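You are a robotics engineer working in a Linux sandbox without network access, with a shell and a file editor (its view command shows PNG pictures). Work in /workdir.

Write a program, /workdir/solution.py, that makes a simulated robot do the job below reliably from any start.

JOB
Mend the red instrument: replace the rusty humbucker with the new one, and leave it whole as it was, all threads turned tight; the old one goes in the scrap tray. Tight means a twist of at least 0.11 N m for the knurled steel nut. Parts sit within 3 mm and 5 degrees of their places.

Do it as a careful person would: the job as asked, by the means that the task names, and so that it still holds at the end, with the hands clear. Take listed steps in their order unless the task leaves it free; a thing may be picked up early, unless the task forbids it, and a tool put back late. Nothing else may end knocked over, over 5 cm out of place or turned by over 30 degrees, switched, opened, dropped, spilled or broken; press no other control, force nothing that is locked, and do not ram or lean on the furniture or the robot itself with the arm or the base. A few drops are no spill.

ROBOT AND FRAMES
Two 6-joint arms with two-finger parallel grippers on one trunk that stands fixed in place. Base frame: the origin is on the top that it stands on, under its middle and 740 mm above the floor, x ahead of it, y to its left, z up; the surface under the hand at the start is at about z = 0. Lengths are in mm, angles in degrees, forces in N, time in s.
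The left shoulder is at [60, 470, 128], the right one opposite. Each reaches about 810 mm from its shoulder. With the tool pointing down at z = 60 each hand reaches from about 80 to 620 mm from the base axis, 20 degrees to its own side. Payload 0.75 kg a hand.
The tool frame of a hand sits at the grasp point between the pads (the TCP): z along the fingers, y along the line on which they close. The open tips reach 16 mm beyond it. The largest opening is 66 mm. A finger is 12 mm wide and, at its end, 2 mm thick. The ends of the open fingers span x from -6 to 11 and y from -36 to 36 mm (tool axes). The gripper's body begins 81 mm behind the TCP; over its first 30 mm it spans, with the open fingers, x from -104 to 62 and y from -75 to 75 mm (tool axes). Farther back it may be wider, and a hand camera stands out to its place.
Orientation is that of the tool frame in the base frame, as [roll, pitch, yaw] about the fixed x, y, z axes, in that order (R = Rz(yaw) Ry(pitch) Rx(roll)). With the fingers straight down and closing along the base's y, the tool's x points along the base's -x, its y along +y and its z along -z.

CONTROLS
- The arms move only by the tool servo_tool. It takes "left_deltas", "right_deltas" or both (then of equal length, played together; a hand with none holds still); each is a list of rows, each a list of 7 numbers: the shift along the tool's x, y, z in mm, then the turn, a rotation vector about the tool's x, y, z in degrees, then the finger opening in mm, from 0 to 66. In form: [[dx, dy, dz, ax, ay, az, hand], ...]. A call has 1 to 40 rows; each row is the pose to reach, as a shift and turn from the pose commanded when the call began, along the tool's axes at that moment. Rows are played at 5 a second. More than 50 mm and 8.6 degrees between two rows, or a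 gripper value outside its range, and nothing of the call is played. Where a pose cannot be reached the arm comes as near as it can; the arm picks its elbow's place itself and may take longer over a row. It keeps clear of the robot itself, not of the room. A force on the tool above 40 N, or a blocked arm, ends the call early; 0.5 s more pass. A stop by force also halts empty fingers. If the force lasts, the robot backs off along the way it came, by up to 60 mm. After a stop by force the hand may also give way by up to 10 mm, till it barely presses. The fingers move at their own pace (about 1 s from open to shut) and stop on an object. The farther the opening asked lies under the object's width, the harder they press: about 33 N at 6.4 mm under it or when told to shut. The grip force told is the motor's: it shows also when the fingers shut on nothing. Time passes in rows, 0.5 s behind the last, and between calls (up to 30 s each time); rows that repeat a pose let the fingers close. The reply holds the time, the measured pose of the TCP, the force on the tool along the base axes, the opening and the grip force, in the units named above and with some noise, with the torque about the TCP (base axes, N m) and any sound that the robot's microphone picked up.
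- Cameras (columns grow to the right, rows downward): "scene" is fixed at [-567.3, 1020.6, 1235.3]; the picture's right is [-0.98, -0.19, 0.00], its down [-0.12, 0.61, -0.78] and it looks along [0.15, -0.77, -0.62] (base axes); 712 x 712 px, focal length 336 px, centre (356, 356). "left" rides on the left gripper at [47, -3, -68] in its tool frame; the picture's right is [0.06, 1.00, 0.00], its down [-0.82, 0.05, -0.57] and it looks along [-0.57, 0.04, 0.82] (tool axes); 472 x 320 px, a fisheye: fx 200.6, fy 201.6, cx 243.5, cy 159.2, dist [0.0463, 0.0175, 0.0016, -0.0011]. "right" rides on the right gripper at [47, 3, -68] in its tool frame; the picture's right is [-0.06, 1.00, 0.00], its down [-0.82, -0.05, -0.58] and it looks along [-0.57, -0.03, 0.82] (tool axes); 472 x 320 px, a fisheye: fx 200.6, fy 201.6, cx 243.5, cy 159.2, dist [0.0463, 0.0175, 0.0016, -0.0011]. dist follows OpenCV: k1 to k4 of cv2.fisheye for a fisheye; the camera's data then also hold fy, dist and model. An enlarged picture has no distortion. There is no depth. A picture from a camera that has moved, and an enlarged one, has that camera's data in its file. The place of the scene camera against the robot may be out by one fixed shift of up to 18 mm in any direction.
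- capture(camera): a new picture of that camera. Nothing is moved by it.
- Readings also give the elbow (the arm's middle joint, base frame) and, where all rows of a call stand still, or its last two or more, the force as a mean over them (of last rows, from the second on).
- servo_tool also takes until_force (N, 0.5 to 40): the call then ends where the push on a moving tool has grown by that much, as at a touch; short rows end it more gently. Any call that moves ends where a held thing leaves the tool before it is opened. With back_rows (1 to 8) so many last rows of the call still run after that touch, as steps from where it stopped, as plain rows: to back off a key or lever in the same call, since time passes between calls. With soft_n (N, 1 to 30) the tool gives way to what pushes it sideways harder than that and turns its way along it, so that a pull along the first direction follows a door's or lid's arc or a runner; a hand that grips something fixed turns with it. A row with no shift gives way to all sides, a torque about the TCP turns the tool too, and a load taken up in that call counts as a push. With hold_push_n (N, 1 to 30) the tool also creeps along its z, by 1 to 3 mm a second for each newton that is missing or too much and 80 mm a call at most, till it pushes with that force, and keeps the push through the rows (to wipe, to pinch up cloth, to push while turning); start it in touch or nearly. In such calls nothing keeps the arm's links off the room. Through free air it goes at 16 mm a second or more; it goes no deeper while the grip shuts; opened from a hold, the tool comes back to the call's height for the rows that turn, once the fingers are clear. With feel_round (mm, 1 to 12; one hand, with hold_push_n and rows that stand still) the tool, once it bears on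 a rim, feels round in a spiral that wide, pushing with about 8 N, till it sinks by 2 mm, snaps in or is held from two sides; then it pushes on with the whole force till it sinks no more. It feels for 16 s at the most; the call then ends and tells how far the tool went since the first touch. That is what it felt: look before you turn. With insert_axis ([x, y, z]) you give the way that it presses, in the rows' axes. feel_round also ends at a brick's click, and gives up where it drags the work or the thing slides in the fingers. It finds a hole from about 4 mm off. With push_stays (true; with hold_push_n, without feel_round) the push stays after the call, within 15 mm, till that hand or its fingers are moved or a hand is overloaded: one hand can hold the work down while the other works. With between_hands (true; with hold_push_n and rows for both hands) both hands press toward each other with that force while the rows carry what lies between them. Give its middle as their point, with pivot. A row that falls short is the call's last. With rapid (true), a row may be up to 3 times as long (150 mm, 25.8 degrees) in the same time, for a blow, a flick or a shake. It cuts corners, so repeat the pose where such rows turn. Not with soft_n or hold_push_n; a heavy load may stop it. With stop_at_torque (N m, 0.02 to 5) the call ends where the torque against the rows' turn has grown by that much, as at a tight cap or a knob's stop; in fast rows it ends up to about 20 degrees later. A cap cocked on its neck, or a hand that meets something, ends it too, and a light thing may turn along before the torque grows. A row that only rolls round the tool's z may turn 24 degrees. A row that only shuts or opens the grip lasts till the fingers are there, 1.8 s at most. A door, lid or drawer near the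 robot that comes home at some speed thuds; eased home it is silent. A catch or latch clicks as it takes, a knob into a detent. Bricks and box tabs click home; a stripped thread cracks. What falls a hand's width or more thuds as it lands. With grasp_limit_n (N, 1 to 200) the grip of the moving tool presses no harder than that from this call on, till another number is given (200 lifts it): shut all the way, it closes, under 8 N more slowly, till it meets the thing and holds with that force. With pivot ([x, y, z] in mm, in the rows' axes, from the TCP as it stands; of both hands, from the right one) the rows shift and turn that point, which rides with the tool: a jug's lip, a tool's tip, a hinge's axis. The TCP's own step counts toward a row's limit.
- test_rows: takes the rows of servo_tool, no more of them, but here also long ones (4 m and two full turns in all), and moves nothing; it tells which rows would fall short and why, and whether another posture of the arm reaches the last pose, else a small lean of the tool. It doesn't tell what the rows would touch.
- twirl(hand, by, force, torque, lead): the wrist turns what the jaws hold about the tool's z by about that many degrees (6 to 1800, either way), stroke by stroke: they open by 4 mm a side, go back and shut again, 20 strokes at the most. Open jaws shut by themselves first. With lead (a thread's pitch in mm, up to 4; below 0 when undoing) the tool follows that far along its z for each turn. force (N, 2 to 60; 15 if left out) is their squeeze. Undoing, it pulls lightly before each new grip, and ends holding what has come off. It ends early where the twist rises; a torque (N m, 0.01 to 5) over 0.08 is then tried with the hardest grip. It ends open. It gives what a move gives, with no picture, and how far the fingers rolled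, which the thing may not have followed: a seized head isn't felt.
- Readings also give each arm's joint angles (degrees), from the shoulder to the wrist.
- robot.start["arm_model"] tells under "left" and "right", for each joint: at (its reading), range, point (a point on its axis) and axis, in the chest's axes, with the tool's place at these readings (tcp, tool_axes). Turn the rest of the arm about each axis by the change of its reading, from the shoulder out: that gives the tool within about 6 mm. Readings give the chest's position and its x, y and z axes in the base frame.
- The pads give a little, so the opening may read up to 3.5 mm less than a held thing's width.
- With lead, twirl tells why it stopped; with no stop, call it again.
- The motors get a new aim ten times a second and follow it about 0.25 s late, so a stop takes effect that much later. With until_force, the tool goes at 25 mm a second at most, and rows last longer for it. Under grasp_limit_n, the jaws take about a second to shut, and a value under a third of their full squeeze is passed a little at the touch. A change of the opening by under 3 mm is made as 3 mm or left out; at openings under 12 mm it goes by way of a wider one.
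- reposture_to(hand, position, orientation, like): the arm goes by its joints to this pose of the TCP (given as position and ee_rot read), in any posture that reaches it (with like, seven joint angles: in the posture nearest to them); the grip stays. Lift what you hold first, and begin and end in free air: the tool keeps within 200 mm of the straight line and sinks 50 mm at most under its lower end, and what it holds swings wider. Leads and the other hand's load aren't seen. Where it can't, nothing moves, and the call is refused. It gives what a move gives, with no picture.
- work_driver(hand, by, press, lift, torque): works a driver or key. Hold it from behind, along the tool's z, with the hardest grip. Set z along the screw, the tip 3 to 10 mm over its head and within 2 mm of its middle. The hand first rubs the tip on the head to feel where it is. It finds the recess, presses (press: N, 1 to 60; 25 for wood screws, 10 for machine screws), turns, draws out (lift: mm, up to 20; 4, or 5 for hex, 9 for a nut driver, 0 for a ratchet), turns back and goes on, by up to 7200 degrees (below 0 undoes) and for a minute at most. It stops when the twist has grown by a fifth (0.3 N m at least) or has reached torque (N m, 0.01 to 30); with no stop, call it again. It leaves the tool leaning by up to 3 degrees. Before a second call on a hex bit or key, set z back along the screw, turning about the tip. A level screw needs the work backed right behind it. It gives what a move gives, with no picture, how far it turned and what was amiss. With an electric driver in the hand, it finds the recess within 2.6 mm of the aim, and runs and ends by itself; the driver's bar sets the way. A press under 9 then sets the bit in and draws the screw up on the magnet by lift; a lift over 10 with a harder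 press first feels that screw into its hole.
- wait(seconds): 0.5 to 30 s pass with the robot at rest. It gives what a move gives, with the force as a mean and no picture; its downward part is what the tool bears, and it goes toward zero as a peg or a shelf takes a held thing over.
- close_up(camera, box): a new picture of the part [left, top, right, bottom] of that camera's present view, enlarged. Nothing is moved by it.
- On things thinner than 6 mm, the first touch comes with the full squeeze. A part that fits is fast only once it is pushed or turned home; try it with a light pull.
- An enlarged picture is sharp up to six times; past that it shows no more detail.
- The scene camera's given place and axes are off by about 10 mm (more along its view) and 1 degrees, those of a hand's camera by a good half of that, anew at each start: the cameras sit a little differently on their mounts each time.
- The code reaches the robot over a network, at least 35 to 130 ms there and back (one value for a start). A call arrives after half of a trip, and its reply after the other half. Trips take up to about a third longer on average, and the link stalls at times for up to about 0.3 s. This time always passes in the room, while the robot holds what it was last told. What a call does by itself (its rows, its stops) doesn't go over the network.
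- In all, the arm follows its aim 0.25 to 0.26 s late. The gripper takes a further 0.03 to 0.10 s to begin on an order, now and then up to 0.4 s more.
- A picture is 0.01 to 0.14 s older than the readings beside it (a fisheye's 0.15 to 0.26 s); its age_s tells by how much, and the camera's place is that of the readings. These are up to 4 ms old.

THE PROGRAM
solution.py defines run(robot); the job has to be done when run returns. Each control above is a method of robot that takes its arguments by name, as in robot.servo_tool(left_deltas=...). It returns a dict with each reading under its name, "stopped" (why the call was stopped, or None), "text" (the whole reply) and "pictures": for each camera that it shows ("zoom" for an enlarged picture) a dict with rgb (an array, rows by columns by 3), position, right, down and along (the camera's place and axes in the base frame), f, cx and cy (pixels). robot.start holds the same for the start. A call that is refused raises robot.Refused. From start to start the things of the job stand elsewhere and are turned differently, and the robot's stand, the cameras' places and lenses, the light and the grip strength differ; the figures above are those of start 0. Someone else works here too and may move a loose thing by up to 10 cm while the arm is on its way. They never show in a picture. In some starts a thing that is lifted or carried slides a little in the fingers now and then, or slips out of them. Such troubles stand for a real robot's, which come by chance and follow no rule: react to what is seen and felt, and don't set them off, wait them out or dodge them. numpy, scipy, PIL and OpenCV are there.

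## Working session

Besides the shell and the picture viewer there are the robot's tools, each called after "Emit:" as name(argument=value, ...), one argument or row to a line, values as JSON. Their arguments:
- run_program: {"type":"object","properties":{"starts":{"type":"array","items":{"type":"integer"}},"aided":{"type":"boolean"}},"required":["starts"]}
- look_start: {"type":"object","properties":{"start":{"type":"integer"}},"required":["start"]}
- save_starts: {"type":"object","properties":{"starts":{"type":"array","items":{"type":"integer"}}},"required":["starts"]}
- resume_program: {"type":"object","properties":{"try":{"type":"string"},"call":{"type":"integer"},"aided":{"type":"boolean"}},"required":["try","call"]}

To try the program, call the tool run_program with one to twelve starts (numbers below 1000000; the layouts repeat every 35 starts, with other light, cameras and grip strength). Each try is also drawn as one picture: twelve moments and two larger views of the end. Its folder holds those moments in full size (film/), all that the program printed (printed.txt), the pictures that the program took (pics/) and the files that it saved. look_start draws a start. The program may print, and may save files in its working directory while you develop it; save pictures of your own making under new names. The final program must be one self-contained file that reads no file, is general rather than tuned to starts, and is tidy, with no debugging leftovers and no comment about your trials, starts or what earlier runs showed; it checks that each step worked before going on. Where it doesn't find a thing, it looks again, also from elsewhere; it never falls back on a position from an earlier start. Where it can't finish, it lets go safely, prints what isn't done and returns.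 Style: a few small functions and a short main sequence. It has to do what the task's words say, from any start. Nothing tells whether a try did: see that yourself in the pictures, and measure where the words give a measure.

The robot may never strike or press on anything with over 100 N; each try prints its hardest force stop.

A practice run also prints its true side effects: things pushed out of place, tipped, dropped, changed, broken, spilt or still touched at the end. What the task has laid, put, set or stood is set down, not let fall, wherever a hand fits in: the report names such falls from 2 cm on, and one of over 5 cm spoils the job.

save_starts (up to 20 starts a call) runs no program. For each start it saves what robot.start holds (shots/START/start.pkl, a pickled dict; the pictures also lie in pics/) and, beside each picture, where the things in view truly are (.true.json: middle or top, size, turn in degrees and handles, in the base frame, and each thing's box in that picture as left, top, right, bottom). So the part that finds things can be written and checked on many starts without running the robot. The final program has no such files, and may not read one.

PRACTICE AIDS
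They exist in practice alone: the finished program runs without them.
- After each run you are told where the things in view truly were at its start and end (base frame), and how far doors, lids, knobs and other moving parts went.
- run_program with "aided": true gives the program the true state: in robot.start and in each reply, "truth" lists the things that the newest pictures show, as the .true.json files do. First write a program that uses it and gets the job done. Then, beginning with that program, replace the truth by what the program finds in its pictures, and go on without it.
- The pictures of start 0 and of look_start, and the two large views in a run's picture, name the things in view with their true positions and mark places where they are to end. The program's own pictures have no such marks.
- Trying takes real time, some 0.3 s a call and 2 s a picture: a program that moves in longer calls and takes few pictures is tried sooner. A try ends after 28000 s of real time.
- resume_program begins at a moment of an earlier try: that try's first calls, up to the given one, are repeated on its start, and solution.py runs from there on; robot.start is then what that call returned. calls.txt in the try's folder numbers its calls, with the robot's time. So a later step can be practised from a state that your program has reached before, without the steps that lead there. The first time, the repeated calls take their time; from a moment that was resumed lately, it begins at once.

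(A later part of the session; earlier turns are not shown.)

```bash
cd /workdir && wc -l dev/*.py && cat dev/a_geo.py dev/b_hand.py
```

```text
   363 dev/a_geo.py
   349 dev/b_hand.py
   247 dev/b_hand_old.py
   186 dev/c_model.py
    26 dev/c_model_old.py
   126 dev/d_find.py
   546 dev/e_job.py
    40 dev/t1.py
    59 dev/t10.py
   115 dev/t11.py
    27 dev/t12.py
    39 dev/t2.py
    77 dev/t3.py
   115 dev/t4.py
   153 dev/t5.py
    13 dev/t6.py
    34 dev/t7.py
    44 dev/t8.py
    42 dev/t9.py
    65 dev/x0.py
   139 dev/z_debug.py
  2805 total
"""Replace the rusty humbucker of the red guitar body with the new one.

The arms' readings are off by millimetres and degrees, so every fine step is
aimed by fitting known outlines (fingers, plate, body, parts) to hand-camera
pictures. Poses are 4x4 matrices; lengths are mm and angles degrees.
"""
from contextlib import suppress
from dataclasses import dataclass, replace
from itertools import product
from typing import NamedTuple

import cv2
import numpy as np
from numpy.linalg import inv, norm
from scipy.ndimage import gaussian_filter1d
from scipy.spatial.transform import Rotation


class Failed(Exception):
    """A step that could not be completed."""


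class Lost(Failed):
    """A loose part is not where it should be, or has left the fingers."""


class Blocked(Failed):
    """A hand has met something on its way."""


# ---------------------------------------------------------------- geometry

def pose(R=np.eye(3), p=(0, 0, 0)):
    M = np.eye(4)
    M[:3, :3], M[:3, 3] = R, p
    return M


def shift(x=0.0, y=0.0, z=0.0):
    return pose(p=(x, y, z))


def spin(x=0.0, y=0.0, z=0.0):
    return pose(Rotation.from_rotvec((x, y, z), degrees=True).as_matrix())


def rotvec(M):
    return Rotation.from_matrix(M[:3, :3]).as_rotvec(degrees=True)


def apply(M, X):
    return np.asarray(X, float) @ M[:3, :3].T + M[:3, 3]


def unit(v):
    return v / (norm(v, axis=-1, keepdims=True) + 1e-12)


def nudge(x, pivot):
    """The motion that turns by x[3:] about pivot and then shifts by x[:3]."""
    return shift(*(pivot + x[:3])) @ spin(*x[3:]) @ shift(*-pivot)


def offset(A, B):
    """Shift and turn, along the common frame's axes, that lead from pose A to pose B."""
    return np.r_[B[:3, 3] - A[:3, 3], rotvec(B @ inv(A))]


def moved(A, x):
    return nudge(np.asarray(x, float), A[:3, 3]) @ A


def heading(M):
    return np.degrees(np.arctan2(M[1, 1], M[0, 1])) - 90


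def swing(a, b):
    """The least turn that takes direction a to direction b, as a rotation vector."""
    axis = np.cross(a, b)
    return unit(axis) * np.degrees(np.arctan2(norm(axis), np.dot(a, b)))


def wrap(angle, period=360):
    return (angle + period / 2) % period - period / 2


def ramp(v, zero, one):
    return np.clip((v - zero) / (one - zero), 0, 1)


def down(point, yaw=0.0):
    """Tool pose with the fingers straight down; at yaw 0 the camera looks along +x."""
    return shift(*point) @ spin(z=yaw) @ spin(y=180)


# ---------------------------------------------------------------- fitting outlines to pictures

def camera_pose(pic):
    axes = np.c_[pic["right"], pic["down"], pic["along"]]
    return pose(Rotation.from_matrix(axes).as_matrix(), pic["position"])


def pixels(lens, v):
    """Where points, given in the camera's frame, lie in its picture."""
    if "dist" not in lens:
        return v[..., :2] / np.maximum(v[..., 2:], 1) * lens["f"] + (lens["cx"], lens["cy"])
    angle = np.arctan2(norm(v[..., :2], axis=-1), v[..., 2])[..., None]
    bent = angle * np.polyval([*lens["dist"][::-1], 1], angle ** 2)
    return unit(v[..., :2]) * bent * (lens["f"], lens["fy"]) + (lens["cx"], lens["cy"])


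class View:
    """A picture with the pose of its camera and a mask of what the hand hides."""

    def __init__(self, pic, camera):
        self.lens, self.camera = pic, camera
        self.rgb = pic["rgb"].astype(np.float32)
        self.hidden = np.zeros(self.rgb.shape[:2], np.uint8)

    def project(self, X):
        return pixels(self.lens, apply(inv(self.camera), X))

    def hide(self, X, margin=4):
        hull = cv2.convexHull(self.project(X).clip(-9999, 9999).astype(np.int32))
        cv2.fillConvexPoly(self.hidden, hull, 1)
        cv2.polylines(self.hidden, [hull], True, 1, 2 * margin)

    def shows(self, X):
        uv = self.project(X)
        inside = ((uv > 3) & (uv < np.array(self.hidden.shape[::-1]) - 4)).all(-1)
        inside &= apply(inv(self.camera), X)[..., 2] > 20
        u, v = np.moveaxis(np.where(inside[..., None], uv, 0).astype(int), -1, 0)
        return inside & (self.hidden[v, u] == 0)

    def colours(self, X):
        """Colours at a 2-D array of points; black where they are not shown."""
        rgb = cv2.remap(self.rgb, self.project(X).astype(np.float32), None, cv2.INTER_LINEAR)
        return rgb * self.shows(X)[..., None]


def colour_steps(rgb, uv, normal, reach, tone):
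    """Offsets and weights of the four likeliest edges along each normal."""
    step = 0.5 if reach < 10 else 1.0
    s = np.arange(-reach - 4, reach + 4.01, step)
    line = (uv[:, None] + normal[:, None] * s[:, None]).astype(np.float32)
    side = (normal[:, None, ::-1] * (1, -1)).astype(np.float32)
    profile = sum(cv2.remap(rgb, line + k * side, None, cv2.INTER_LINEAR, borderMode=cv2.BORDER_REPLICATE)
                  for k in (-1, 0, 1)) / 3
    slope = norm(gaussian_filter1d(profile, 0.8 / step, axis=1, order=1), axis=2) / step
    m = int(3 / step)
    a, b, c = slope[:, m - 1:-m - 1], slope[:, m:-m], slope[:, m + 1:1 - m]
    weight = ((b > a) & (b >= c)) * ramp(b, 2, 8) * tone(profile[:, :-2 * m], profile[:, 2 * m:])
    place = s[m:-m] + step * np.clip(0.5 * (a - c) / np.minimum(a - 2 * b + c, -1e-6), -0.5, 0.5)
    best = np.argsort(-weight * (1 + b / 200), 1)[:, :4]
    return np.take_along_axis(place, best, 1), np.take_along_axis(weight, best, 1)


def measure(views, model, M, pivot, reach):
    """Edges near the model's outline, and how they move with the model's pose."""
    found = [(np.zeros((0, 6)), np.zeros((0, 4)), np.zeros((0, 4)))]
    for view in views:
        for X, along, tone in model(apply(inv(M), view.camera[:3, 3]), view):
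            X, along = apply(M, X), along @ M[:3, :3].T
            shown = view.shows(X)
            if not shown.any():
                continue
            X, along = X[shown], along[shown]
            v, uv = apply(inv(view.camera), X), view.project(X)
            normal = unit(view.project(X + 0.05 * along) - uv)[:, ::-1] * (-1, 1)
            g = np.c_[normal, -(normal * v[:, :2]).sum(1) / v[:, 2]] * view.lens["f"] / v[:, 2:]
            g = g @ view.camera[:3, :3].T
            found.append((np.c_[g, np.radians(np.cross(X - pivot, g))],
                          *colour_steps(view.rgb, uv, normal, reach, tone)))
    return [np.concatenate(part) for part in zip(*found)]


class Match(NamedTuple):
    """A fitted pose, the share of the visible outline that lies on edges, and that outline's points."""
    pose: np.ndarray
    share: float = 0.0
    count: int = 0

    @property
    def evidence(self):
        """How far it stands out from a match by chance."""
        return (self.share - 0.45) * np.sqrt(self.count)


def fit(views, model, M, pivot, sigma, reach, least=30):
    """Adjust the model's pose M until its outline lies on the pictures' edges.

    model(eye, view) lists edges as (points, directions, tone), with the inside
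    on their left; sigma is the doubt about M (shift, turn about pivot) and reach
    the first search range in pixels.
    """
    pivot, total = np.asarray(pivot, float), np.zeros(6)
    prior = np.diag(1 / np.square(sigma))
    rng = np.random.default_rng(0)
    for reach in [r for r in (80, 50, 25, 12, 5) if r <= reach] + [2]:
        J, place, weight = measure(views, model, nudge(total, pivot) @ M, pivot + total[:3], reach)
        if len(J) < least:
            return Match(M)
        spread = inv(prior + J.T @ J / len(J) / (reach / 4) ** 2)
        x = rng.multivariate_normal(np.zeros(6), spread, 40 if reach > 2 else 1)
        x[0] = 0
        for width in np.geomspace(reach / 4, max(reach / 10, 0.4), 10):
            miss = place - (x @ J.T)[..., None]
            share = weight * np.exp(-0.5 * (miss / width) ** 2)
            support = share.sum(2) + 0.05
            share /= support[..., None] * (3 * width) ** 2
            pull = (share * miss).sum(2) @ J - (total + x) @ prior
            x += np.linalg.solve((J.T * share.sum(2)[:, None]) @ J + prior, pull[..., None])[..., 0]
        best = np.argmax(np.log(support).sum(1) / 9 - 0.5 * ((total + x) ** 2 @ prior).sum(1))
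        total += x[best]
    close = abs(miss[best]) < np.maximum(1.2, 0.2 * norm(J[:, :3], axis=1, keepdims=True))
    return Match(nudge(total, pivot) @ M, (close & (weight > 0.2)).any(1).mean(), len(J))


def polyline(P, spacing, closed=True, trim=0.0):
    """Sample points and directions along a line through the points P."""
    P = np.asarray(P, float)
    X, along = [], []
    for a, b in zip(P, np.roll(P, -1, 0) if closed else P[1:]):
        d, length = unit(b - a), norm(b - a) - 2 * trim
        n = max(round(length / spacing), 1)
        X += [a + d * (trim + length * (k + 0.5) / n) for k in range(n)]
        along += [d] * n
    return np.array(X), np.array(along)


def at_height(P, z):
    return np.c_[P, np.full(len(P), z)]


def circle(centre, radius, n=36):
    a = np.linspace(0, 2 * np.pi, n, endpoint=False)
    return centre + radius * np.c_[np.cos(a), np.sin(a), 0 * a], np.c_[-np.sin(a), np.cos(a), 0 * a]


def around(M, radius):
    """Eight poses in a level ring round the pose M."""
    return [shift(*step) @ M for step in circle(0, radius, 8)[0]]


def rectangle(x0, x1, y0, y1, z=0.0, spacing=2.0, trim=2.0):
    return polyline(at_height([(x0, y0), (x1, y0), (x1, y1), (x0, y1)], z), spacing, trim=trim)


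def prism(rim, low, high, eye):
    """The silhouette of an upright prism as it is seen from above."""
    X, along = rim
    return np.c_[X[:, :2], np.where(np.cross(along, eye - X)[:, 2] < 0, low, high)], along


def facing(rim, eye):
    """The sides of an outline that face the eye."""
    X, along = rim
    keep = np.cross(along, unit(eye - X))[:, 2] < -0.1
    return X[keep], along[keep]


def in_sight(line, eye, corners):
    """The part of a line that a box does not hide from the eye."""
    X, along = line
    t = (np.array([corners.min(0), corners.max(0)])[:, None] - X) / (eye - X + 1e-9)
    keep = np.maximum(t.min(0).max(1), 0) > t.max(0).min(1)
    return X[keep], along[keep]


def silhouette(points, eye, spacing=1.1):
    """The outline of a convex body as the eye sees it."""
    rays = points - eye
    ahead = unit(rays.mean(0))
    right = unit(np.cross(ahead, (0.1, 0.2, 1)))
    flat = rays @ np.c_[right, np.cross(right, ahead)] * norm(rays.mean(0)) / (rays @ ahead)[:, None]
    ring = cv2.convexHull(flat.astype(np.float32), returnPoints=False)[:, 0]
    ring = np.r_[ring, ring[0]]
    run = np.cumsum(norm(np.diff(flat[ring], axis=0, prepend=flat[ring[:1]]), axis=1))
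    steps = np.interp(np.arange(spacing / 2, run[-1], spacing), run, range(len(ring)))
    a, b = points[ring[steps.astype(int)]], points[ring[steps.astype(int) + 1]]
    return a + (b - a) * (steps % 1)[:, None], unit(b - a)


def lathed(profile, n=48):
    """Points on a body of revolution with this profile of (radius, height)."""
    return np.concatenate([circle((0, 0, z), radius, n)[0] for radius, z in profile])


def box(x, y, z):
    return np.array([(a, b, c) for a in x for b in y for c in z], float)


# Tones: how well the colours inside and outside of an edge suit it.

def dark_tone(a, b):
    return ramp(a.max(-1), 95, 65) * ramp(b.max(-1) - a.max(-1), 8, 30)


def creamy(c):
    r, g, b = np.moveaxis(c + 1, -1, 0)
    return ramp(g / r, 0.8, 0.88) * ramp(g, 60, 90) * ramp(g / b, 0.9, 0.96)


def reddish(c):
    return ramp(c[..., 0] / (c[..., 1:].max(-1) + 8), 1.25, 1.7)


def yellowish(c):
    r, g, b = np.moveaxis(c + 1, -1, 0)
    return ramp(b / g, 0.62, 0.45) * ramp(g / r, 0.55, 0.65)


def brownish(c):
    r, g, b = np.moveaxis(cv2.blur(c, (3, 3)) + 1, -1, 0)
    return ramp(abs(r / g - 1.55), 0.5, 0.38) * ramp(abs(g / b - 1.4), 0.38, 0.28) * ramp(g, 170, 140)


def blackish(c):
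    return ramp(c.max(-1), 140, 110) * ramp(c.max(-1) / (c.min(-1) + 5), 1.7, 1.4)


def oddness(rgb, reach):
    """How much each colour of a map differs from nearly all those so many cells away, unless it is the body's red."""
    tone = np.log(cv2.blur(rgb, (3, 3)) + 20)
    steps = circle(0, reach, 16)[0][:, :2].round().astype(int)
    gaps = np.sort([norm(tone - np.roll(tone, step, (0, 1)), axis=-1) for step in steps], 0)
    return ramp(gaps[1], 0.05, 0.33) * ramp(rgb[..., 0] / (rgb[..., 1:].max(-1) + 8), 2.1, 1.7)


def small_spot(rgb):
    return oddness(rgb, 13)


def black_spot(rgb):
    return oddness(rgb, 30) * blackish(rgb)


def yellow_tone(a, b):
    return ramp(yellowish(a) - yellowish(b), 0.1, 0.5)


def cream_tone(a, b):
    return creamy(a) * (0.3 + 0.7 * ramp(a[..., 1] - b[..., 1], 10, 40))


def silver_tone(a, b):
    return light_tone(a, b) * ramp(a[..., 1] / (a[..., 0] + 1), 0.8, 0.9)


def on_red_tone(a, b):
    return np.maximum(ramp(reddish(b) - reddish(a), 0.2, 0.6), 0.5 * ramp(b.min(-1) - a.max(-1), 20, 60))


def light_tone(a, b):
    return ramp(a[..., 1] - b[..., 1], 8, 30)


def shade_tone(a, b):
    return light_tone(b, a)


def any_tone(a, b):
    return np.ones(a.shape[:-1])

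# ---------------------------------------------------------------- the hands

TIP = 16.0                                          # fingertips beyond the TCP
CLEAR = 120.0                                       # the fingertips' height for travel
FINGER = np.array([[11.74, 10.53, -4], [7.7, 1.47, 16.6], [7.84, -0.06, 16],
                   [-1.97, -0.12, 15.9], [-9.25, 1.9, -4]])   # as the hand's camera sees it
KNUCKLE = box((-30, 17), (6, 80), (-38,))
FRICTION = np.array([0.11, 0.78, 0.42, 0.15, 0.22, 0.17])     # how far it holds each joint back
JOINTS = [0, 1, 3, 4, 5, 6]
SURE = 3.2                                          # so much evidence does not come by chance


def both_sides(points, gap):
    points = points + (0, gap / 2, 0)
    return points, (points * (1, -1, 1))[::-1]


def fingers_model(eye, view):
    return [(*polyline(line, 0.8, closed=False, trim=0.6), dark_tone) for line in both_sides(FINGER, view.gap)]


def hand_shape(gap):
    """Points on the fingers' flanks and on the gripper's body, in the tool frame."""
    flank = [box((-2 - 0.37 * h, 7.8 + 0.19 * h), (0, 2 + 0.44 * h), (TIP - h,)) for h in range(0, 80, 4)]
    return np.concatenate([*both_sides(np.concatenate(flank), gap), box((-104, -20, 62), (-75, 0, 75), (-81,))])


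class Arm:
    """One arm, with the sag and friction of its joints allowed for."""

    part = held = None                                         # what it holds, and where in the tool frame

    def __init__(self, robot, side):
        self.robot, self.side, self.team = robot, side, [self]
        start = robot.start
< truncated lines 423-436 >
...ICTION, np.full(6, np.inf)

    def note(self, reply):
        self.readings = {name.removeprefix(self.side + "_"): value for name, value in reply.items()}
        turn = Rotation.from_euler("xyz", self.readings["ee_rot"], degrees=True)
        self.read = pose(turn.as_matrix(), self.readings["position"])
        self.joints = np.array(self.readings["joint angles"])[JOINTS] * self.sense
        self.gap = self.readings["finger_gap"]

    def call(self, control, **arguments):
        reply = control(**arguments)
        for arm in self.team:
            arm.note(reply)
        return reply

    @property
    def pose(self):
        return moved(self.read, self.error)

    def reading_for(self, goal):
        return pose(spin(*-self.error[3:])[:3, :3] @ goal[:3, :3], goal[:3, 3] - self.error[:3])

    def forward(self, q):
        """Tool pose and Jacobian at the joint angles q."""
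        M, axes, pivots = np.eye(4), [], []
        for axis, pivot, angle in zip(self.axes, self.pivots, q - self.rest):
            axes.append(M[:3, :3] @ axis)
            pivots.append(apply(M, pivot))
            M = M @ nudge(np.r_[0, 0, 0, axis * angle], pivot)
        M = M @ self.tool
        return M, np.r_[np.radians(np.cross(axes, M[:3, 3] - pivots)).T, np.transpose(axes)]

    def solve(self, read, q=None, margin=0.0):
        """Joint angles that give this reading, or None where it is out of reach."""
        q = np.array(self.joints if q is None else q, float)
        for _ in range(40):
            M, J = self.forward(q)
            step = np.linalg.lstsq(J, offset(M, read), rcond=1e-6)[0]
            q += step / max(1, abs(step).max() / 12)
            if abs(step).max() < 1e-3:
                q[5] = wrap(q[5])
                return q if ((q > self.limits[:, 0] + margin) & (q < self.limits[:, 1] - margin)).all() else None
        return None

    def rows(self, aims):
        return {f"{self.side}_deltas": [[*map(float, (*M[:3, 3], *rotvec(M), self.opening))]
                                        for M in inv(self.aim) @ np.array(aims)]}

    def can_reach(self, goal):
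        """Whether the arm gets to the goal from above, clear of the robot's own body."""
        way = [self.reading_for(M) for M in (shift(x=-8) @ raised(goal), goal @ shift(z=-60), goal @ shift(z=4))]
        if any(self.solve(M, margin=6) is None for M in way):
            return False
        return "every row is in reach" in self.robot.test_rows(**self.rows(way))["text"]

    def play(self, aims, opening=None, **options):
        """Command these poses, one a row; returns the reply."""
        self.opening = self.opening if opening is None else opening
        before, way = self.read, offset(self.aim, aims[0])
        n = int(max(norm(way[:3]) / 40, norm(way[3:]) / 7)) + 1
        lead_in = [moved(self.aim, way * k / n) for k in range(1, n)]
        reply = self.call(self.robot.servo_tool, **self.rows(lead_in + aims), **options)
        self.aim, way = aims[-1], offset(before, self.read)
        self.doubt = min(1.0, self.doubt + norm(way[:3]) / 300 + norm(way[3:]) / 900)
        short = "out of reach" in reply["text"] and norm(offset(self.read, self.aim))
        if reply["stopped"] or short or "hold_push_n" in options:
            self.anchor()
        if self.part and self.gap < self.part.span(inv(self.held)) - 2.5:
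            lost, self.part = self.part, None
            lost.pose = self.pose @ self.held
            raise Lost(f"the {lost.name} slipped out of the fingers")
        if short > 15:
            raise Blocked(f"the {self.side} hand fell short of its goal")
        if reply["stopped"] and not options:
            raise Blocked(f"the {self.side} hand met something on its way")
        return reply

    def strain(self):
        """The joint angles, and how far the command pulls at each joint beyond its weight."""
        q, aimed = self.solve(self.read), self.solve(self.aim)
        return (self.joints, np.zeros(6)) if q is None or aimed is None else (q, aimed - q - self.sag)

    def relaxed(self):
        """A command that holds the arm where it is, with no joint about to slip."""
        q, strain = self.strain()
        return self.forward(q + self.sag + strain.clip(-0.3 * self.friction, 0.3 * self.friction))[0]

    def anchor(self):
        """Command afresh the pose that leaves the arm where it is, free of strain."""
        self.aim = self.forward(self.strain()[0] + self.sag)[0]
        angles = Rotation.from_matrix(self.aim[:3, :3]).as_euler("xyz", degrees=True)
        try:
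            self.call(self.robot.reposture_to, hand=self.side, position=self.aim[:3, 3].tolist(),
                      orientation=angles.tolist(), like=self.readings["joint angles"])
        except self.robot.Refused:
            self.aim = self.read

    def tune(self):
        """In free air: swing each joint to and fro to learn its sag and friction in this posture."""
        self.anchor()
        q, sway, lags = self.solve(self.aim), (3 * FRICTION + 2) * (1, -1, 1, 1, 1, 1), []
        for steps in 2 * [(0.3, 0.6, 1, 1), (0.7, 0.4, 0, 0)]:
            self.play([self.forward(q + k * sway)[0] for k in steps])
            lags.append(self.strain()[1] + self.sag)
        felt = (np.mean(lags[::2], 0) - np.mean(lags[1::2], 0)) / 2 * np.sign(sway)
        self.friction = np.clip((FRICTION + 2 * felt) / 3, 0.8 * FRICTION, 1.6 * FRICTION)
        self.sag, self.tuned_at = np.mean(lags, 0), q

    def move(self, goal, opening=None, pace=30.0, insist=False, **options):
        """One straight move; False if it ended at a touch."""
        target, friction = self.reading_for(goal), self.friction
        way = offset(self.read, target)
        (q0, strain), q1 = self.strain(), self.solve(target)
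        near = self.solve(moved(target, -way * min(1, 8 / (norm(way) + 1e-9))), q1)
        if q1 is None or near is None:
            raise Blocked(f"the {self.side} hand cannot reach {goal[:3, 3].round()}")
        if abs(q1[5] - q0[5]) > 120:
            self.roll(q1[5])
            return self.move(goal, opening, pace, **options)
        sense = np.sign(q1 - near) * (abs(q1 - near) > friction / 4)
        lead = np.where(sense, sense * np.clip(sense * strain * insist, friction, 1.6 * friction),
                        strain.clip(-0.3 * friction, 0.3 * friction))
        end = self.forward(q1 + self.sag + lead)[0]
        first = moved(self.read, offset(target, end)) if norm(way[:3]) < 60 else self.aim
        way = offset(first, end)
        n = int(np.ceil(max(norm(way[:3]) / pace, norm(way[3:]) / 6, 1)))
        aims = [moved(first, way * min(k / n, 1)) for k in range(n + 2)]
        for k in range(0, len(aims), 34):
            if self.play(aims[k:k + 34], opening, **options)["stopped"]:
                return False
        if not options:
            q = self.strain()[0]
            self.sag += 0.3 * (sense * (q - q0) > 2 * friction) * np.clip(q1 - q, -friction, friction)
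        return True

    def feel(self, goal, force):
        """Move slowly toward the goal; False if something stands in the way, and not just friction."""
        stuck = 0
        for _ in range(6):
            before = self.pose
            if self.move(goal, pace=4, until_force=force + 4 * stuck):
                return True
            stuck = stuck + 1 if norm(offset(before, self.pose)[:3]) < 2 else 0
            if stuck == 2:
                break
        return False

    def reach(self, goal, within, point=(0, 0, TIP)):
        """Move gently to the goal, and then exactly."""
        def far():
            return norm(offset(self.pose, goal)[:3]) > 5
        if far() and not self.feel(goal, 14) and far():
            raise Blocked(f"the {self.side} hand met something on its way")
        self.home_in(goal, within, point)

    def home_in(self, goal, within, point):
        """Correct until a point of the tool lies within (sideways, height) of its goal."""
        for _ in range(12):
            miss = offset(self.pose @ shift(*point), goal @ shift(*point))
            level = norm(miss[3:]) < 1.2
            if level and norm(miss[:2]) < within[0] and abs(miss[2]) < within[1]:
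                return
            J = self.forward(self.joints)[1]
            J_point = J + np.r_[np.radians(np.cross(J[3:].T, self.pose[:3, :3] @ point)).T, 0 * J[3:]]
            across = abs(unit(J[:3, 0]) @ miss[:3])
            used = np.ones(6)
            if level and norm(miss) < 5:            # joints move in jerks: leave alone those that are right
                used[1] = abs(np.linalg.solve(J_point, miss)[1]) > 0.4
                if across < 0.5 * within[0]:
                    used[[0, 3, 5]] = 0
                elif norm(miss[:2]) ** 2 - across ** 2 < (0.5 * within[0]) ** 2 and abs(miss[2]) < within[1]:
                    used[[1, 2, 4]] = 0
            weights = np.array([1, 1, 1, 0.3, 0.3, 0.3])
            dq = np.linalg.lstsq(J_point * used * weights[:, None], miss * weights, rcond=1e-6)[0]
            self.move(moved(self.pose, J @ dq), pace=4, insist=True)

    def travel(self, goal, opening=None):
        """Go to a pose by way of the free air over everything on the bench."""
        if norm(offset(self.pose, goal) * (1, 1, 0, 1, 1, 1)) > 20:
            self.rise()
            self.move(raised(goal), opening)
            if abs(self.joints - self.tuned_at)[1:3].max() > 30 and self.pose[0, 3] > 220:
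                self.tune()
        self.move(goal, opening, pace=15)

    def rise(self):
        """Go straight up to the height for travel, or as far as the arm reaches."""
        for lift in np.arange(raised(self.pose)[2, 3] - self.pose[2, 3], 5, -8):
            if self.solve(self.reading_for(shift(z=lift) @ self.pose)) is not None:
                return self.move(shift(z=lift) @ self.pose, pace=15)

    def press(self, force, seconds=1.0, **options):
        """Bear down with this force."""
        return self.play([self.aim] * round(5 * seconds), hold_push_n=force, **options)

    def grip(self, opening):
        self.play([self.relaxed()] * 2, opening)
        return self.gap

    def roll(self, to, rise=0.0):
        """Turn the last joint alone to this angle."""
        by, start = self.joints[5] - to, self.relaxed()
        n = max(int(np.ceil(abs(by) / 23)), 1)
        self.play([start @ shift(z=-rise * k / n) @ spin(z=by * k / n) for k in range(n + 1)])


def raised(M):
    """The tool pose M, lifted to the height for travel."""
    return shift(z=max(0.0, CLEAR - apply(M, (0, 0, TIP))[2])) @ M


class Hand(Arm):
    """An arm with its camera, by which it corrects its own pose and finds parts."""

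    def __init__(self, robot, side):
        super().__init__(robot, side)
        self.lens = robot.start["pictures"][side]
        self.mount = inv(self.read) @ camera_pose(self.lens)   # the camera as the robot reports it
        self.eye = self.mount                                  # the camera as it really sits

    def picture(self, low, high, subject=None):
        """A sharp picture of this part of the view, with the fingers and their load masked."""
        pic = self.robot.close_up(camera=self.side, box=[int(v) for v in (*low, *high)])["pictures"]["zoom"]
        self.read = camera_pose(pic) @ inv(self.mount)
        view = View(pic, self.pose @ self.eye)
        view.gap = self.gap
        for finger in both_sides(np.r_[FINGER, KNUCKLE], self.gap):
            view.hide(apply(self.pose, finger))
        if self.part and self.part is not subject:
            view.hide(apply(self.pose @ self.held, self.part.hull))
        return view

    def look(self, points, margin, subject=None):
        uv = pixels(self.lens, apply(inv(self.pose @ self.eye), points))
        size = np.array(self.lens["rgb"].shape[1::-1])
        middle = np.clip((uv.min(0) + uv.max(0)) / 2, 50, size - 50)
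        half = np.minimum(np.minimum(middle, size - middle), np.clip(np.ptp(uv, axis=0).max() / 2 + margin, 30, 130))
        return self.picture(middle - half, middle + half, subject)

    def look_around(self):
        return [self.picture((left, 10), (left + 230, 240)) for left in (20, 225)]

    def calibrate(self):
        """Find how the camera really sits, from the fingers at two openings."""
        views = []
        for opening in (24.0, 66.0):
            self.grip(opening)
            views.append(self.look(apply(self.pose, np.concatenate(both_sides(FINGER, self.gap))), 30))
            views[-1].camera = self.mount
            views[-1].hidden[:] = 0
        M, share, _ = fit(views, fingers_model, np.eye(4), self.mount[:3, 3], (6, 5, 6, 0.5, 0.5, 0.5), 80)
        if share > 0.7:
            self.eye = inv(M) @ self.mount
        return share > 0.7

    def fix(self, model, M, views=None):
        """Correct the hand's pose by pictures of a model that is known to stand at M."""
        views, tries = views or self.look_around(), []
        for doubt in sorted({min(self.doubt, 0.4), 1.0}):
            sigma = np.r_[[1 + 9 * doubt] * 3, [0.4 + 4 * doubt] * 3]
            tries.append(fit(views, model, M, self.pose[:3, 3], sigma, 12 + 70 * doubt, least=110))
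            if tries[-1].share > 0.88:
                break
        seen, share, _ = max(tries, key=lambda found: found.share)
        if share > 0.68:
            correction = M @ inv(seen)
            self.error, self.doubt = offset(self.read, correction @ self.pose), 0.0
            for view in views:
                view.camera = correction @ view.camera
        return share > 0.68

    def match(self, part, guesses, doubt, tilt):
        """Fit a part to one picture from each of these poses."""
        hull = np.concatenate([apply(M, part.hull) for M in guesses])
        distance = norm(hull.mean(0) - (self.pose @ self.eye)[:3, 3])
        view = self.look(hull, 8 + 400 * doubt / distance, part)
        sigma = (doubt, doubt, doubt, tilt, tilt, tilt if part.round else max(tilt, 1 + doubt))
        for M in guesses:
            yield part.fit(view, M, sigma, 12 + 3 * doubt * view.lens["f"] / distance)

    def see(self, part, M, doubt, tilt=3.0):
        """The pose of a part that lies within about doubt mm of M, or None."""
        [first] = self.match(part, [M], doubt, tilt)
        if first.evidence < SURE and doubt > 7:
            for other in self.match(part, around(M, 2 * doubt), doubt, tilt):
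                if other.evidence > SURE:
                    return other.pose
        return first.pose if first.share > part.share else None

    def holds_askew(self):
        return norm(swing(self.held[:3, 2], inv(self.part.grasp)[:3, 2])) > 8

    def see_held(self, watcher=None):
        """Find again how the held part sits in the fingers."""
        for doubt, tilt in ((2, 3), (6, 12)):
            seen = (watcher or self).see(self.part, self.pose @ self.held, doubt, tilt)
            if seen is not None:
                self.held = inv(self.pose) @ seen
                return True
        return False
```

```bash
cd /workdir && cat dev/c_model.py
```

```text
# ---------------------------------------------------------------- shapes of the instrument and its parts
# The instrument's frame has its origin on the bench under the humbucker, x toward
# the thumb rest and y toward the neck pocket. A loose part's origin is under its middle.

BODY_TOP, PLATE_TOP, BUSH_TOP, KNOB_SEAT, SHAFT_TOP = 50.0, 52.0, 61.0, 62.0, 73.2
PLATE = at_height([
    (94.0, -25.0), (94.9, -21.0), (94.4, -9.2), (91.9, 12.4), (89.5, 24.1), (87.2, 27.5), (80.0, 31.0),
    (66.7, 34.9), (55.1, 37.3), (45.3, 37.9), (-13.9, 38.1), (-37.5, 40.2), (-44.5, 44.1), (-52.8, 60.0),
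    (-60.9, 86.4), (-66.9, 101.0), (-71.1, 105.1), (-80.9, 105.5), (-96.4, 102.8), (-107.6, 99.2),
    (-111.8, 95.2), (-117.2, 80.4), (-122.8, 59.4), (-126.3, 44.0), (-127.4, 34.3), (-127.4, 14.5),
    (-126.6, -15.0), (-125.6, -30.8), (-124.0, -36.5), (-119.5, -40.4), (-110.2, -43.7), (-100.4, -45.4),
    (-88.6, -45.8), (15.9, -46.2), (55.4, -45.6), (67.1, -44.5), (78.2, -40.0), (88.9, -31.2)], PLATE_TOP)
BODY = at_height([
    (-75, 139), (-104, 122), (-122, 94), (-131, 38), (-130, -44), (-145, -94), (-150, -150), (-144, -186),
    (-122, -230), (-102, -244), (54, -244), (100, -220), (131, -190), (138, -130), (130, -14), (120, 14),
    (96, 34), (14, 50), (9, 99), (-31, 108)], BODY_TOP)
POSTS = np.array([(-89.0, 78.0), (-96.0, 28.0), (-100.0, -20.0)])
SHAFTS = [circle((*post, SHAFT_TOP), 5, 8)[0] for post in POSTS]
FITTINGS = [rectangle(*sides, 66, trim=0)[0] for sides in (
    (-43, -23, -274, -228), (-127, -85, -77, -57), (85, 132, -112, -92),         # clamps
    (-40, 40, -178, -138), (-44, 44, -120, -74))]                                # bridge and its pickup
CAVITY = rectangle(-43.35, 43.35, -19.6, 19.4, BODY_TOP)
PICKUP_SEAT = shift(z=36)
PICKUP_RIM = rectangle(-34.8, 34.8, -18.8, 18.8, trim=5)
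POLE_PITCH = 10.19
POLES = [circle((POLE_PITCH * (k - 2.5), y, 26.64), 2.56, 12) for k in range(6) for y in (-9.19, 9.19)]
POLES = [np.concatenate(part) for part in zip(*POLES)]
PICKUP_CASE = box((-35, 35), (-19, 19), (0, 26))
EARS = [box((35 * end, 43 * end), (-6, 6), (0, 12)) for end in (-1, 1)]
PICKUP_HULL = np.concatenate([PICKUP_CASE, *EARS])
NUT_HULL = lathed([(8.22, 0), (8.56, 0.34), (8.56, 7.66), (8.22, 8)])
KNOB_HULL = lathed([(10.35, 0), (10.13, 14.5), (8, 15.9), (5.5, 17), (3, 17.7)])
KNURL = np.concatenate([circle((0, 0, z), 10.15, 60)[0] for z in (2, 5, 8, 11)])
PLATE_RIM = polyline(PLATE, 2.0)
WINDOW = rectangle(-36.1, 36.1, -20.05, 20.05, PLATE_TOP, trim=4)
REST_FOOT = rectangle(61.3, 71, -29, 24, PLATE_TOP, trim=4)


def plate_edges(eye):
    """The plate's rim, where the thumb rest does not hide it, and the foot of the thumb rest."""
    return [(*in_sight(PLATE_RIM, eye, box((59, 73), (-30, 25), (52, 67))), cream_tone),
            (*facing(REST_FOOT, eye), shade_tone)]


def plate_model(eye, view):
    return plate_edges(eye) + [(*circle((*post, PLATE_TOP), 5.23, 24), shade_tone) for post in POSTS]


def body_model(eye, view):
    """Bridge pickup, bridge and neck pocket."""
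    return [(*rectangle(-34.1, 34.5, -115.4, -78.2, 60.3), silver_tone),
            (*rectangle(-39.9, 39.6, -177.5, -138.2, 53.3), silver_tone),
            (*polyline(at_height([(-30.1, 100), (-30.1, 46.6), (10, 46.6)], BODY_TOP), 2, False, 2), on_red_tone)]


def posts_model(eye, view):
    return [(*circle((*POSTS[2], BUSH_TOP), 2.95, 16), shade_tone),
            *[(*circle((*post, SHAFT_TOP), 2, 16), any_tone) for post in POSTS[:2]]]


def closed_model(eye, view):
    return body_model(eye, view) + plate_edges(eye) + [(*facing(WINDOW, eye), shade_tone)]


def open_model(eye, view):
    return body_model(eye, view) + posts_model(eye, view) + [(*CAVITY, any_tone)]


def pickup_model(eye, pole_tone, colour):
    """The poles and the far rim, or, where these are turned away, the outlines of the case and its brass ears."""
    if unit(eye - (0, 0, 26))[2] < 0.25:
        return [(*silhouette(PICKUP_CASE, eye, 2.2), lambda inside, _: colour(inside)),
                *[(*in_sight(silhouette(ear, eye), eye, PICKUP_CASE), yellow_tone) for ear in EARS]]
    X, along = prism(PICKUP_RIM, 0, 25.9, eye)
    return [(*POLES, pole_tone), (X[X[:, 2] > 0], along[X[:, 2] > 0], any_tone)]


def new_model(eye, view):
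    return pickup_model(eye, light_tone, blackish)


def rusty_model(eye, view):
    return pickup_model(eye, shade_tone, brownish)


def nut_model(eye, view):
    face = (0, 0, 8 * (eye[2] > 4))
    bore = circle(face, 5.0) if abs(unit(eye - face)[2]) > 0.2 else circle(face, 5.0, 0)
    return [(*silhouette(NUT_HULL, eye), shade_tone), (*bore, any_tone), (*facing(circle(face, 8.22, 48), eye), any_tone)]


def knob_model(eye, view):
    """The outline and the near rim; from the side also the knurl, and from below the bore."""
    sight = unit(eye - (0, 0, 9))
    rims = [rim for rim, shown in (((10.13, 14.5), sight[2] > -0.3), ((10.3, 12.4), abs(sight[2]) < 0.6),
                                   ((10.35, 0), sight[2] < -0.15)) if shown]
    knurl = KNURL[(KNURL[:, :2] @ sight[:2] > 7) & (abs(sight[2]) < 0.5)]
    return [(*silhouette(KNOB_HULL, eye), any_tone), (knurl, 0 * knurl + (0, 0, 1), any_tone),
            (*circle((0, 0, 0), 3.5, 36 * (sight[2] < -0.25)), any_tone),
            *[(*facing(circle((0, 0, z), radius, 60), eye), any_tone) for radius, z in rims]]


def tray_model(eye, view):
    X, along = prism(rectangle(-65, 65, -65, 65, spacing=3, trim=12), 0, 30, eye)
    return [(X, along, yellow_tone)]


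@dataclass(eq=False)
class Part:
    """A loose part: how it looks, how it is held, and where it was seen last."""
    name: str
    model: object                   # its edges, for fitting
    hull: np.ndarray                # points that enclose it
    likeness: object                # how much each place of a map looks like it
    turns: tuple                    # the turns about the upright that leave it looking the same
    tilts: tuple = ()               # how it may lie after a fall: (tilt, so many ways round)
    width: float = 0.0              # the opening that reads when it is held
    grasp: np.ndarray = None        # the tool's pose on it
    slide: float = 0.0              # how far along it the fingers may also take it
    other_grasps: tuple = ()        # for when it has fallen over
    share: float = 0.6              # so much of its outline must be seen
    slack: float = 4.5              # so far above its seat it may seem to be when it is in
    seat: np.ndarray = None         # its place on the instrument
    pose: np.ndarray = None
    leads: tuple = ()               # the poses that earlier searches took it to have

    @property
    def round(self):
        return len(self.turns) > 4

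    @property
    def top(self):
        return self.hull[:, 2].max()

    @property
    def middle(self):
        return (self.hull.min(0) + self.hull.max(0)) / 2

    @property
    def footprint(self):
        points = self.hull[:, :2].astype(np.float32)
        return cv2.convexHull(points)[:, 0] if np.ptp(self.hull[:, 2]) else points

    def span(self, grasp):
        """The opening that reads when it is held by this grasp."""
        return self.top - 0.6 if self.other_grasps and abs(grasp[2, 1]) > 0.7 else self.width

    def laid(self, M, place):
        """Its pose, turned as M is, with its middle over the place and its lowest point at that height."""
        low = np.r_[apply(M, self.middle)[:2], apply(M, self.hull)[:, 2].min()]
        return shift(*(place - low)) @ M

    def distance(self, A, B):
        """How far apart two of its poses lie on the map."""
        return norm((apply(A, self.middle) - apply(B, self.middle))[:2])

    def fit(self, view, M, sigma, reach):
        """Its match near M in a view; a row of poles may have been matched one off."""
        best = fit([view], self.model, M, apply(M, self.middle), sigma, reach)
        for x in (POLE_PITCH, -POLE_PITCH) if self.slide else ():
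            while 0.4 < best.share < 0.9:
                M = best.pose @ shift(x=x)
                other = fit([view], self.model, M, apply(M, self.middle), (1, 1, 2, 2, 2, 1), 12)
                if other.share < best.share + 0.03:
                    break
                best = other
        return best

    def outline(self):
        """The outline of its top, as it lies."""
        points = apply(self.pose, self.hull)
        return at_height(cv2.convexHull(points[:, :2].astype(np.float32))[:, 0], points[:, 2].max())


ANY_TURN = tuple(range(-180, 180, 30))
NEW = Part("new humbucker", new_model, PICKUP_HULL, black_spot, (0, 180), ((25, 8), (90, 4), (180, 1)),
           37.4, down((0, 0, 17.5 + TIP)), 24,
           [shift(z=13) @ spin(x=roll) @ down((0, 0, depth + TIP)) for roll, depth in ((90, 8), (179, 4.5))])
RUSTY = replace(NEW, name="rusty humbucker", model=rusty_model, likeness=brownish)
NUT = Part("nut", nut_model, NUT_HULL, small_spot, ANY_TURN, ((25, 8), (90, 16)), 16.0, down((0, 0, 2 + TIP)), share=0.5, slack=2.2)
KNOB = Part("knob", knob_model, KNOB_HULL, small_spot, ANY_TURN, ((25, 8), (90, 24), (180, 1)), 20.0, down((0, 0, 4 + TIP)))
TRAY = Part("scrap tray", tray_model, box((-65, 65), (-65, 65), (0, 30)), yellowish, (0, 90, 180, 270))
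THUMB_REST = shift(65.5, 4, 56.5) @ spin(x=-30) @ down((0, 0, TIP), -90)
COVER = Part("scratch plate", plate_model, PLATE, creamy, (0,), ((12, 8),), 11.2, THUMB_REST)
```

```bash
cd /workdir && cat dev/d_find.py && sed -n 28,48p dev/b_hand.py
```

```text
# ---------------------------------------------------------------- finding things on the bench

CELL = 2.0                          # of the map of the bench within the arms' reach
GRID = np.stack(np.meshgrid(np.arange(0, 680, CELL), np.arange(-600, 600, CELL), indexing="ij"), -1)


def cells(points):
    return np.round((np.asarray(points)[..., :2] - GRID[0, 0]) / CELL).astype(np.int32)[..., ::-1]


def at(chart, points):
    """What a map holds at these points."""
    return chart[tuple(np.clip(cells(points)[..., ::-1], 0, np.array(chart.shape) - 1).T)]


def covered(outlines):
    """The map's cells that lie inside of these outlines."""
    mask = np.zeros(GRID.shape[:2], np.uint8)
    for outline in outlines:
        cv2.fillPoly(mask, [cells(outline)], 1)
    return mask > 0


def relief(height):
    return np.dstack([GRID, np.broadcast_to(height, GRID.shape[:2])])


def top_view(views, height):
    """The pictures as one map, with what they show taken to lie at this height; black where unseen."""
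    X = relief(height)
    rgb = np.zeros(X.shape, np.float32)
    for view in views:
        rgb = np.where(rgb.any(-1, keepdims=True), rgb, view.colours(X))
    return rgb


def likely_places(rgb, part, allowed, count):
    """Where, and how turned, the part's footprint stands out most from its surroundings."""
    seen = rgb.any(-1).astype(np.float32)
    half = int(norm(part.footprint, axis=1).max() / CELL) + 8
    likeness = part.likeness(rgb).astype(np.float32) * seen
    yaws = [0] if part.round else np.arange(0, 360 / len(part.turns), 10)
    scores = []
    for yaw in yaws:
        inside = np.zeros((2 * half + 1,) * 2, np.float32)
        outline = apply(spin(z=yaw), at_height(part.footprint, 0))[:, 1::-1] / CELL + half
        cv2.fillPoly(inside, [np.round(16 * outline).astype(np.int32)], 1, shift=4)
        ring = cv2.dilate(inside, np.ones((11, 11))) - cv2.dilate(inside, np.ones((3, 3)))
        (a, shown), (b, around) = [[cv2.filter2D(m, -1, k / k.sum(), borderType=cv2.BORDER_CONSTANT)
                                    for m in (likeness, seen)] for k in (inside, ring)]
        scores.append((a / (shown + 0.01) - b / (around + 0.01)) * ramp(shown, 0.4, 0.9) * (around > 0.3))
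    best, score = np.argmax(scores, 0), np.max(scores, 0) * allowed
    for _ in range(count):
        cell = np.unravel_index(score.argmax(), score.shape)
        if score[cell] < 0.05:
            return
        yield shift(*GRID[cell]) @ spin(z=yaws[best[cell]])
        score[norm(GRID - GRID[cell], axis=-1) < 0.7 * half * CELL] = 0


def lookouts(hand, near):
    """Poses from which the hand's camera sees the bench round a point, then farther off."""
    side = 1 if hand.side == "left" else -1
    for dx, dy, lean in ((0, 0, 15), (0, 20, -32), (70, -40, 25), (0, -130, 0), (0, 130, -10),
                         (0, -130, -32), (90, 130, 25)):
        x, y = np.clip(near[0], 250, 310) + dx, side * np.clip(side * near[1] + dy, 80, 420)
        lookout = down((x, y, 200)) @ spin(y=-lean)
        if hand.solve(hand.reading_for(lookout), margin=12) is not None:
            yield lookout


def clearance(points, obstacles):
    """How far the points stay from upright obstacles, each given by the outline of its top."""
    room = np.inf
    for outline in obstacles:
        polygon = outline[:, :2].astype(np.float32)
        for x, y, _ in points[points[:, 2] < outline[0, 2] + 1]:
            room = min(room, -cv2.pointPolygonTest(polygon, (x, y), True))
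    return room


def postures(part, M, floor):
    """The ways that a part may have come to rest near M: upright, aslant, on its side, upside down."""
    tilts = [way for tilt, count in part.tilts if part.pose is not None for way in circle(0, tilt, count)[0]]
    place = np.r_[apply(M, part.middle)[:2], floor]
    ways = [part.laid(spin(z=heading(M)) @ spin(*tilt), place) for tilt in [(0, 0, 0), *tilts]]
    return ways + around(ways[0], 14)


def lean_of(M):
    """The turn that would point the tool straight down."""
    return swing(M[:3, 2], (0, 0, -1))


def headroom(M, gap):
    """How far the tool could sink from pose M before its fingers or its body come too near to the bench."""
    shape = hand_shape(gap)
    return (apply(M, shape)[:, 2] - np.interp(TIP - shape[:, 2], (0, 76, 97), (1.5, 8, 36))).min()


def grasps(part, floor):
    """Ways to take a part as it lies: (awkwardness, its pose as turned, the tool's pose)."""
    pinch = np.array([0, 0, TIP - 3])
    slides = np.unique(np.linspace(-part.slide, part.slide, 5))
    rolls = (0, 11, -11, 22, -22) if part.slide else (0,)
    for (rank, grasp), turn, slide, pitch, roll in product(enumerate([part.grasp, *part.other_grasps]), part.turns,
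                                                           slides, range(-180, 180, 15), rolls):
        lying = part.pose @ spin(z=turn)
        goal = lying @ shift(x=slide) @ grasp @ nudge(np.r_[0, 0, 0, roll, 0, 0], pinch)
        goal = goal @ nudge(np.r_[0, 0, 0, 0, pitch, 0], pinch)
        lean = norm(lean_of(goal))
        if lean < 52 and (lift := max(0, floor - headroom(goal, part.width + 12))) < 7:
            cost = rank + (abs(slide) + abs(pitch)) / 12 + abs(roll) / 4 + lean / 40 + abs(wrap(heading(goal))) / 200
            yield cost, lying, shift(z=lift) @ goal


def righted(part, grasp):
    """The posture nearest to upright in which the part can be set down with this grasp."""
    lean = lean_of(grasp)
    for most in range(60, 0, -5):
        posture = part.laid(spin(*unit(lean) * max(0, norm(lean) - most)), np.zeros(3))
        if headroom(posture @ grasp, part.span(grasp) + 11) > -1:
            break
    return posture

class Arm:
    """One arm, with the sag and friction of its joints allowed for."""

    part = held = None                                         # what it holds, and where in the tool frame

    def __init__(self, robot, side):
        self.robot, self.side, self.team = robot, side, [self]
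        start = robot.start
        arm = start["arm_model"][side]
        chest = pose(np.array(start["chest axes"]).T, start["chest position"])
        self.tool = chest @ pose(Rotation.from_matrix(np.array(arm["tool_axes"]).T).as_matrix(), arm["tcp"])
        axes = unit(np.array(arm["axis"])[JOINTS]) @ chest[:3, :3].T
        self.sense = np.r_[np.ones(5), -np.sign(axes[5] @ self.tool[:3, 2])]    # both wrists undo as they count up
        self.axes, self.rest = axes * self.sense[:, None], np.array(arm["at"])[JOINTS] * self.sense
        self.limits = np.array(arm["range"])[JOINTS]
        self.pivots = apply(chest, arm["point"])[JOINTS]
        self.note(start)
        self.error = np.zeros(6)                               # true pose minus reading
        self.doubt = 1.0                                       # about that: 0 just after a fix, 1 with none
        self.aim, self.opening = self.read, 66.0               # as commanded last
```

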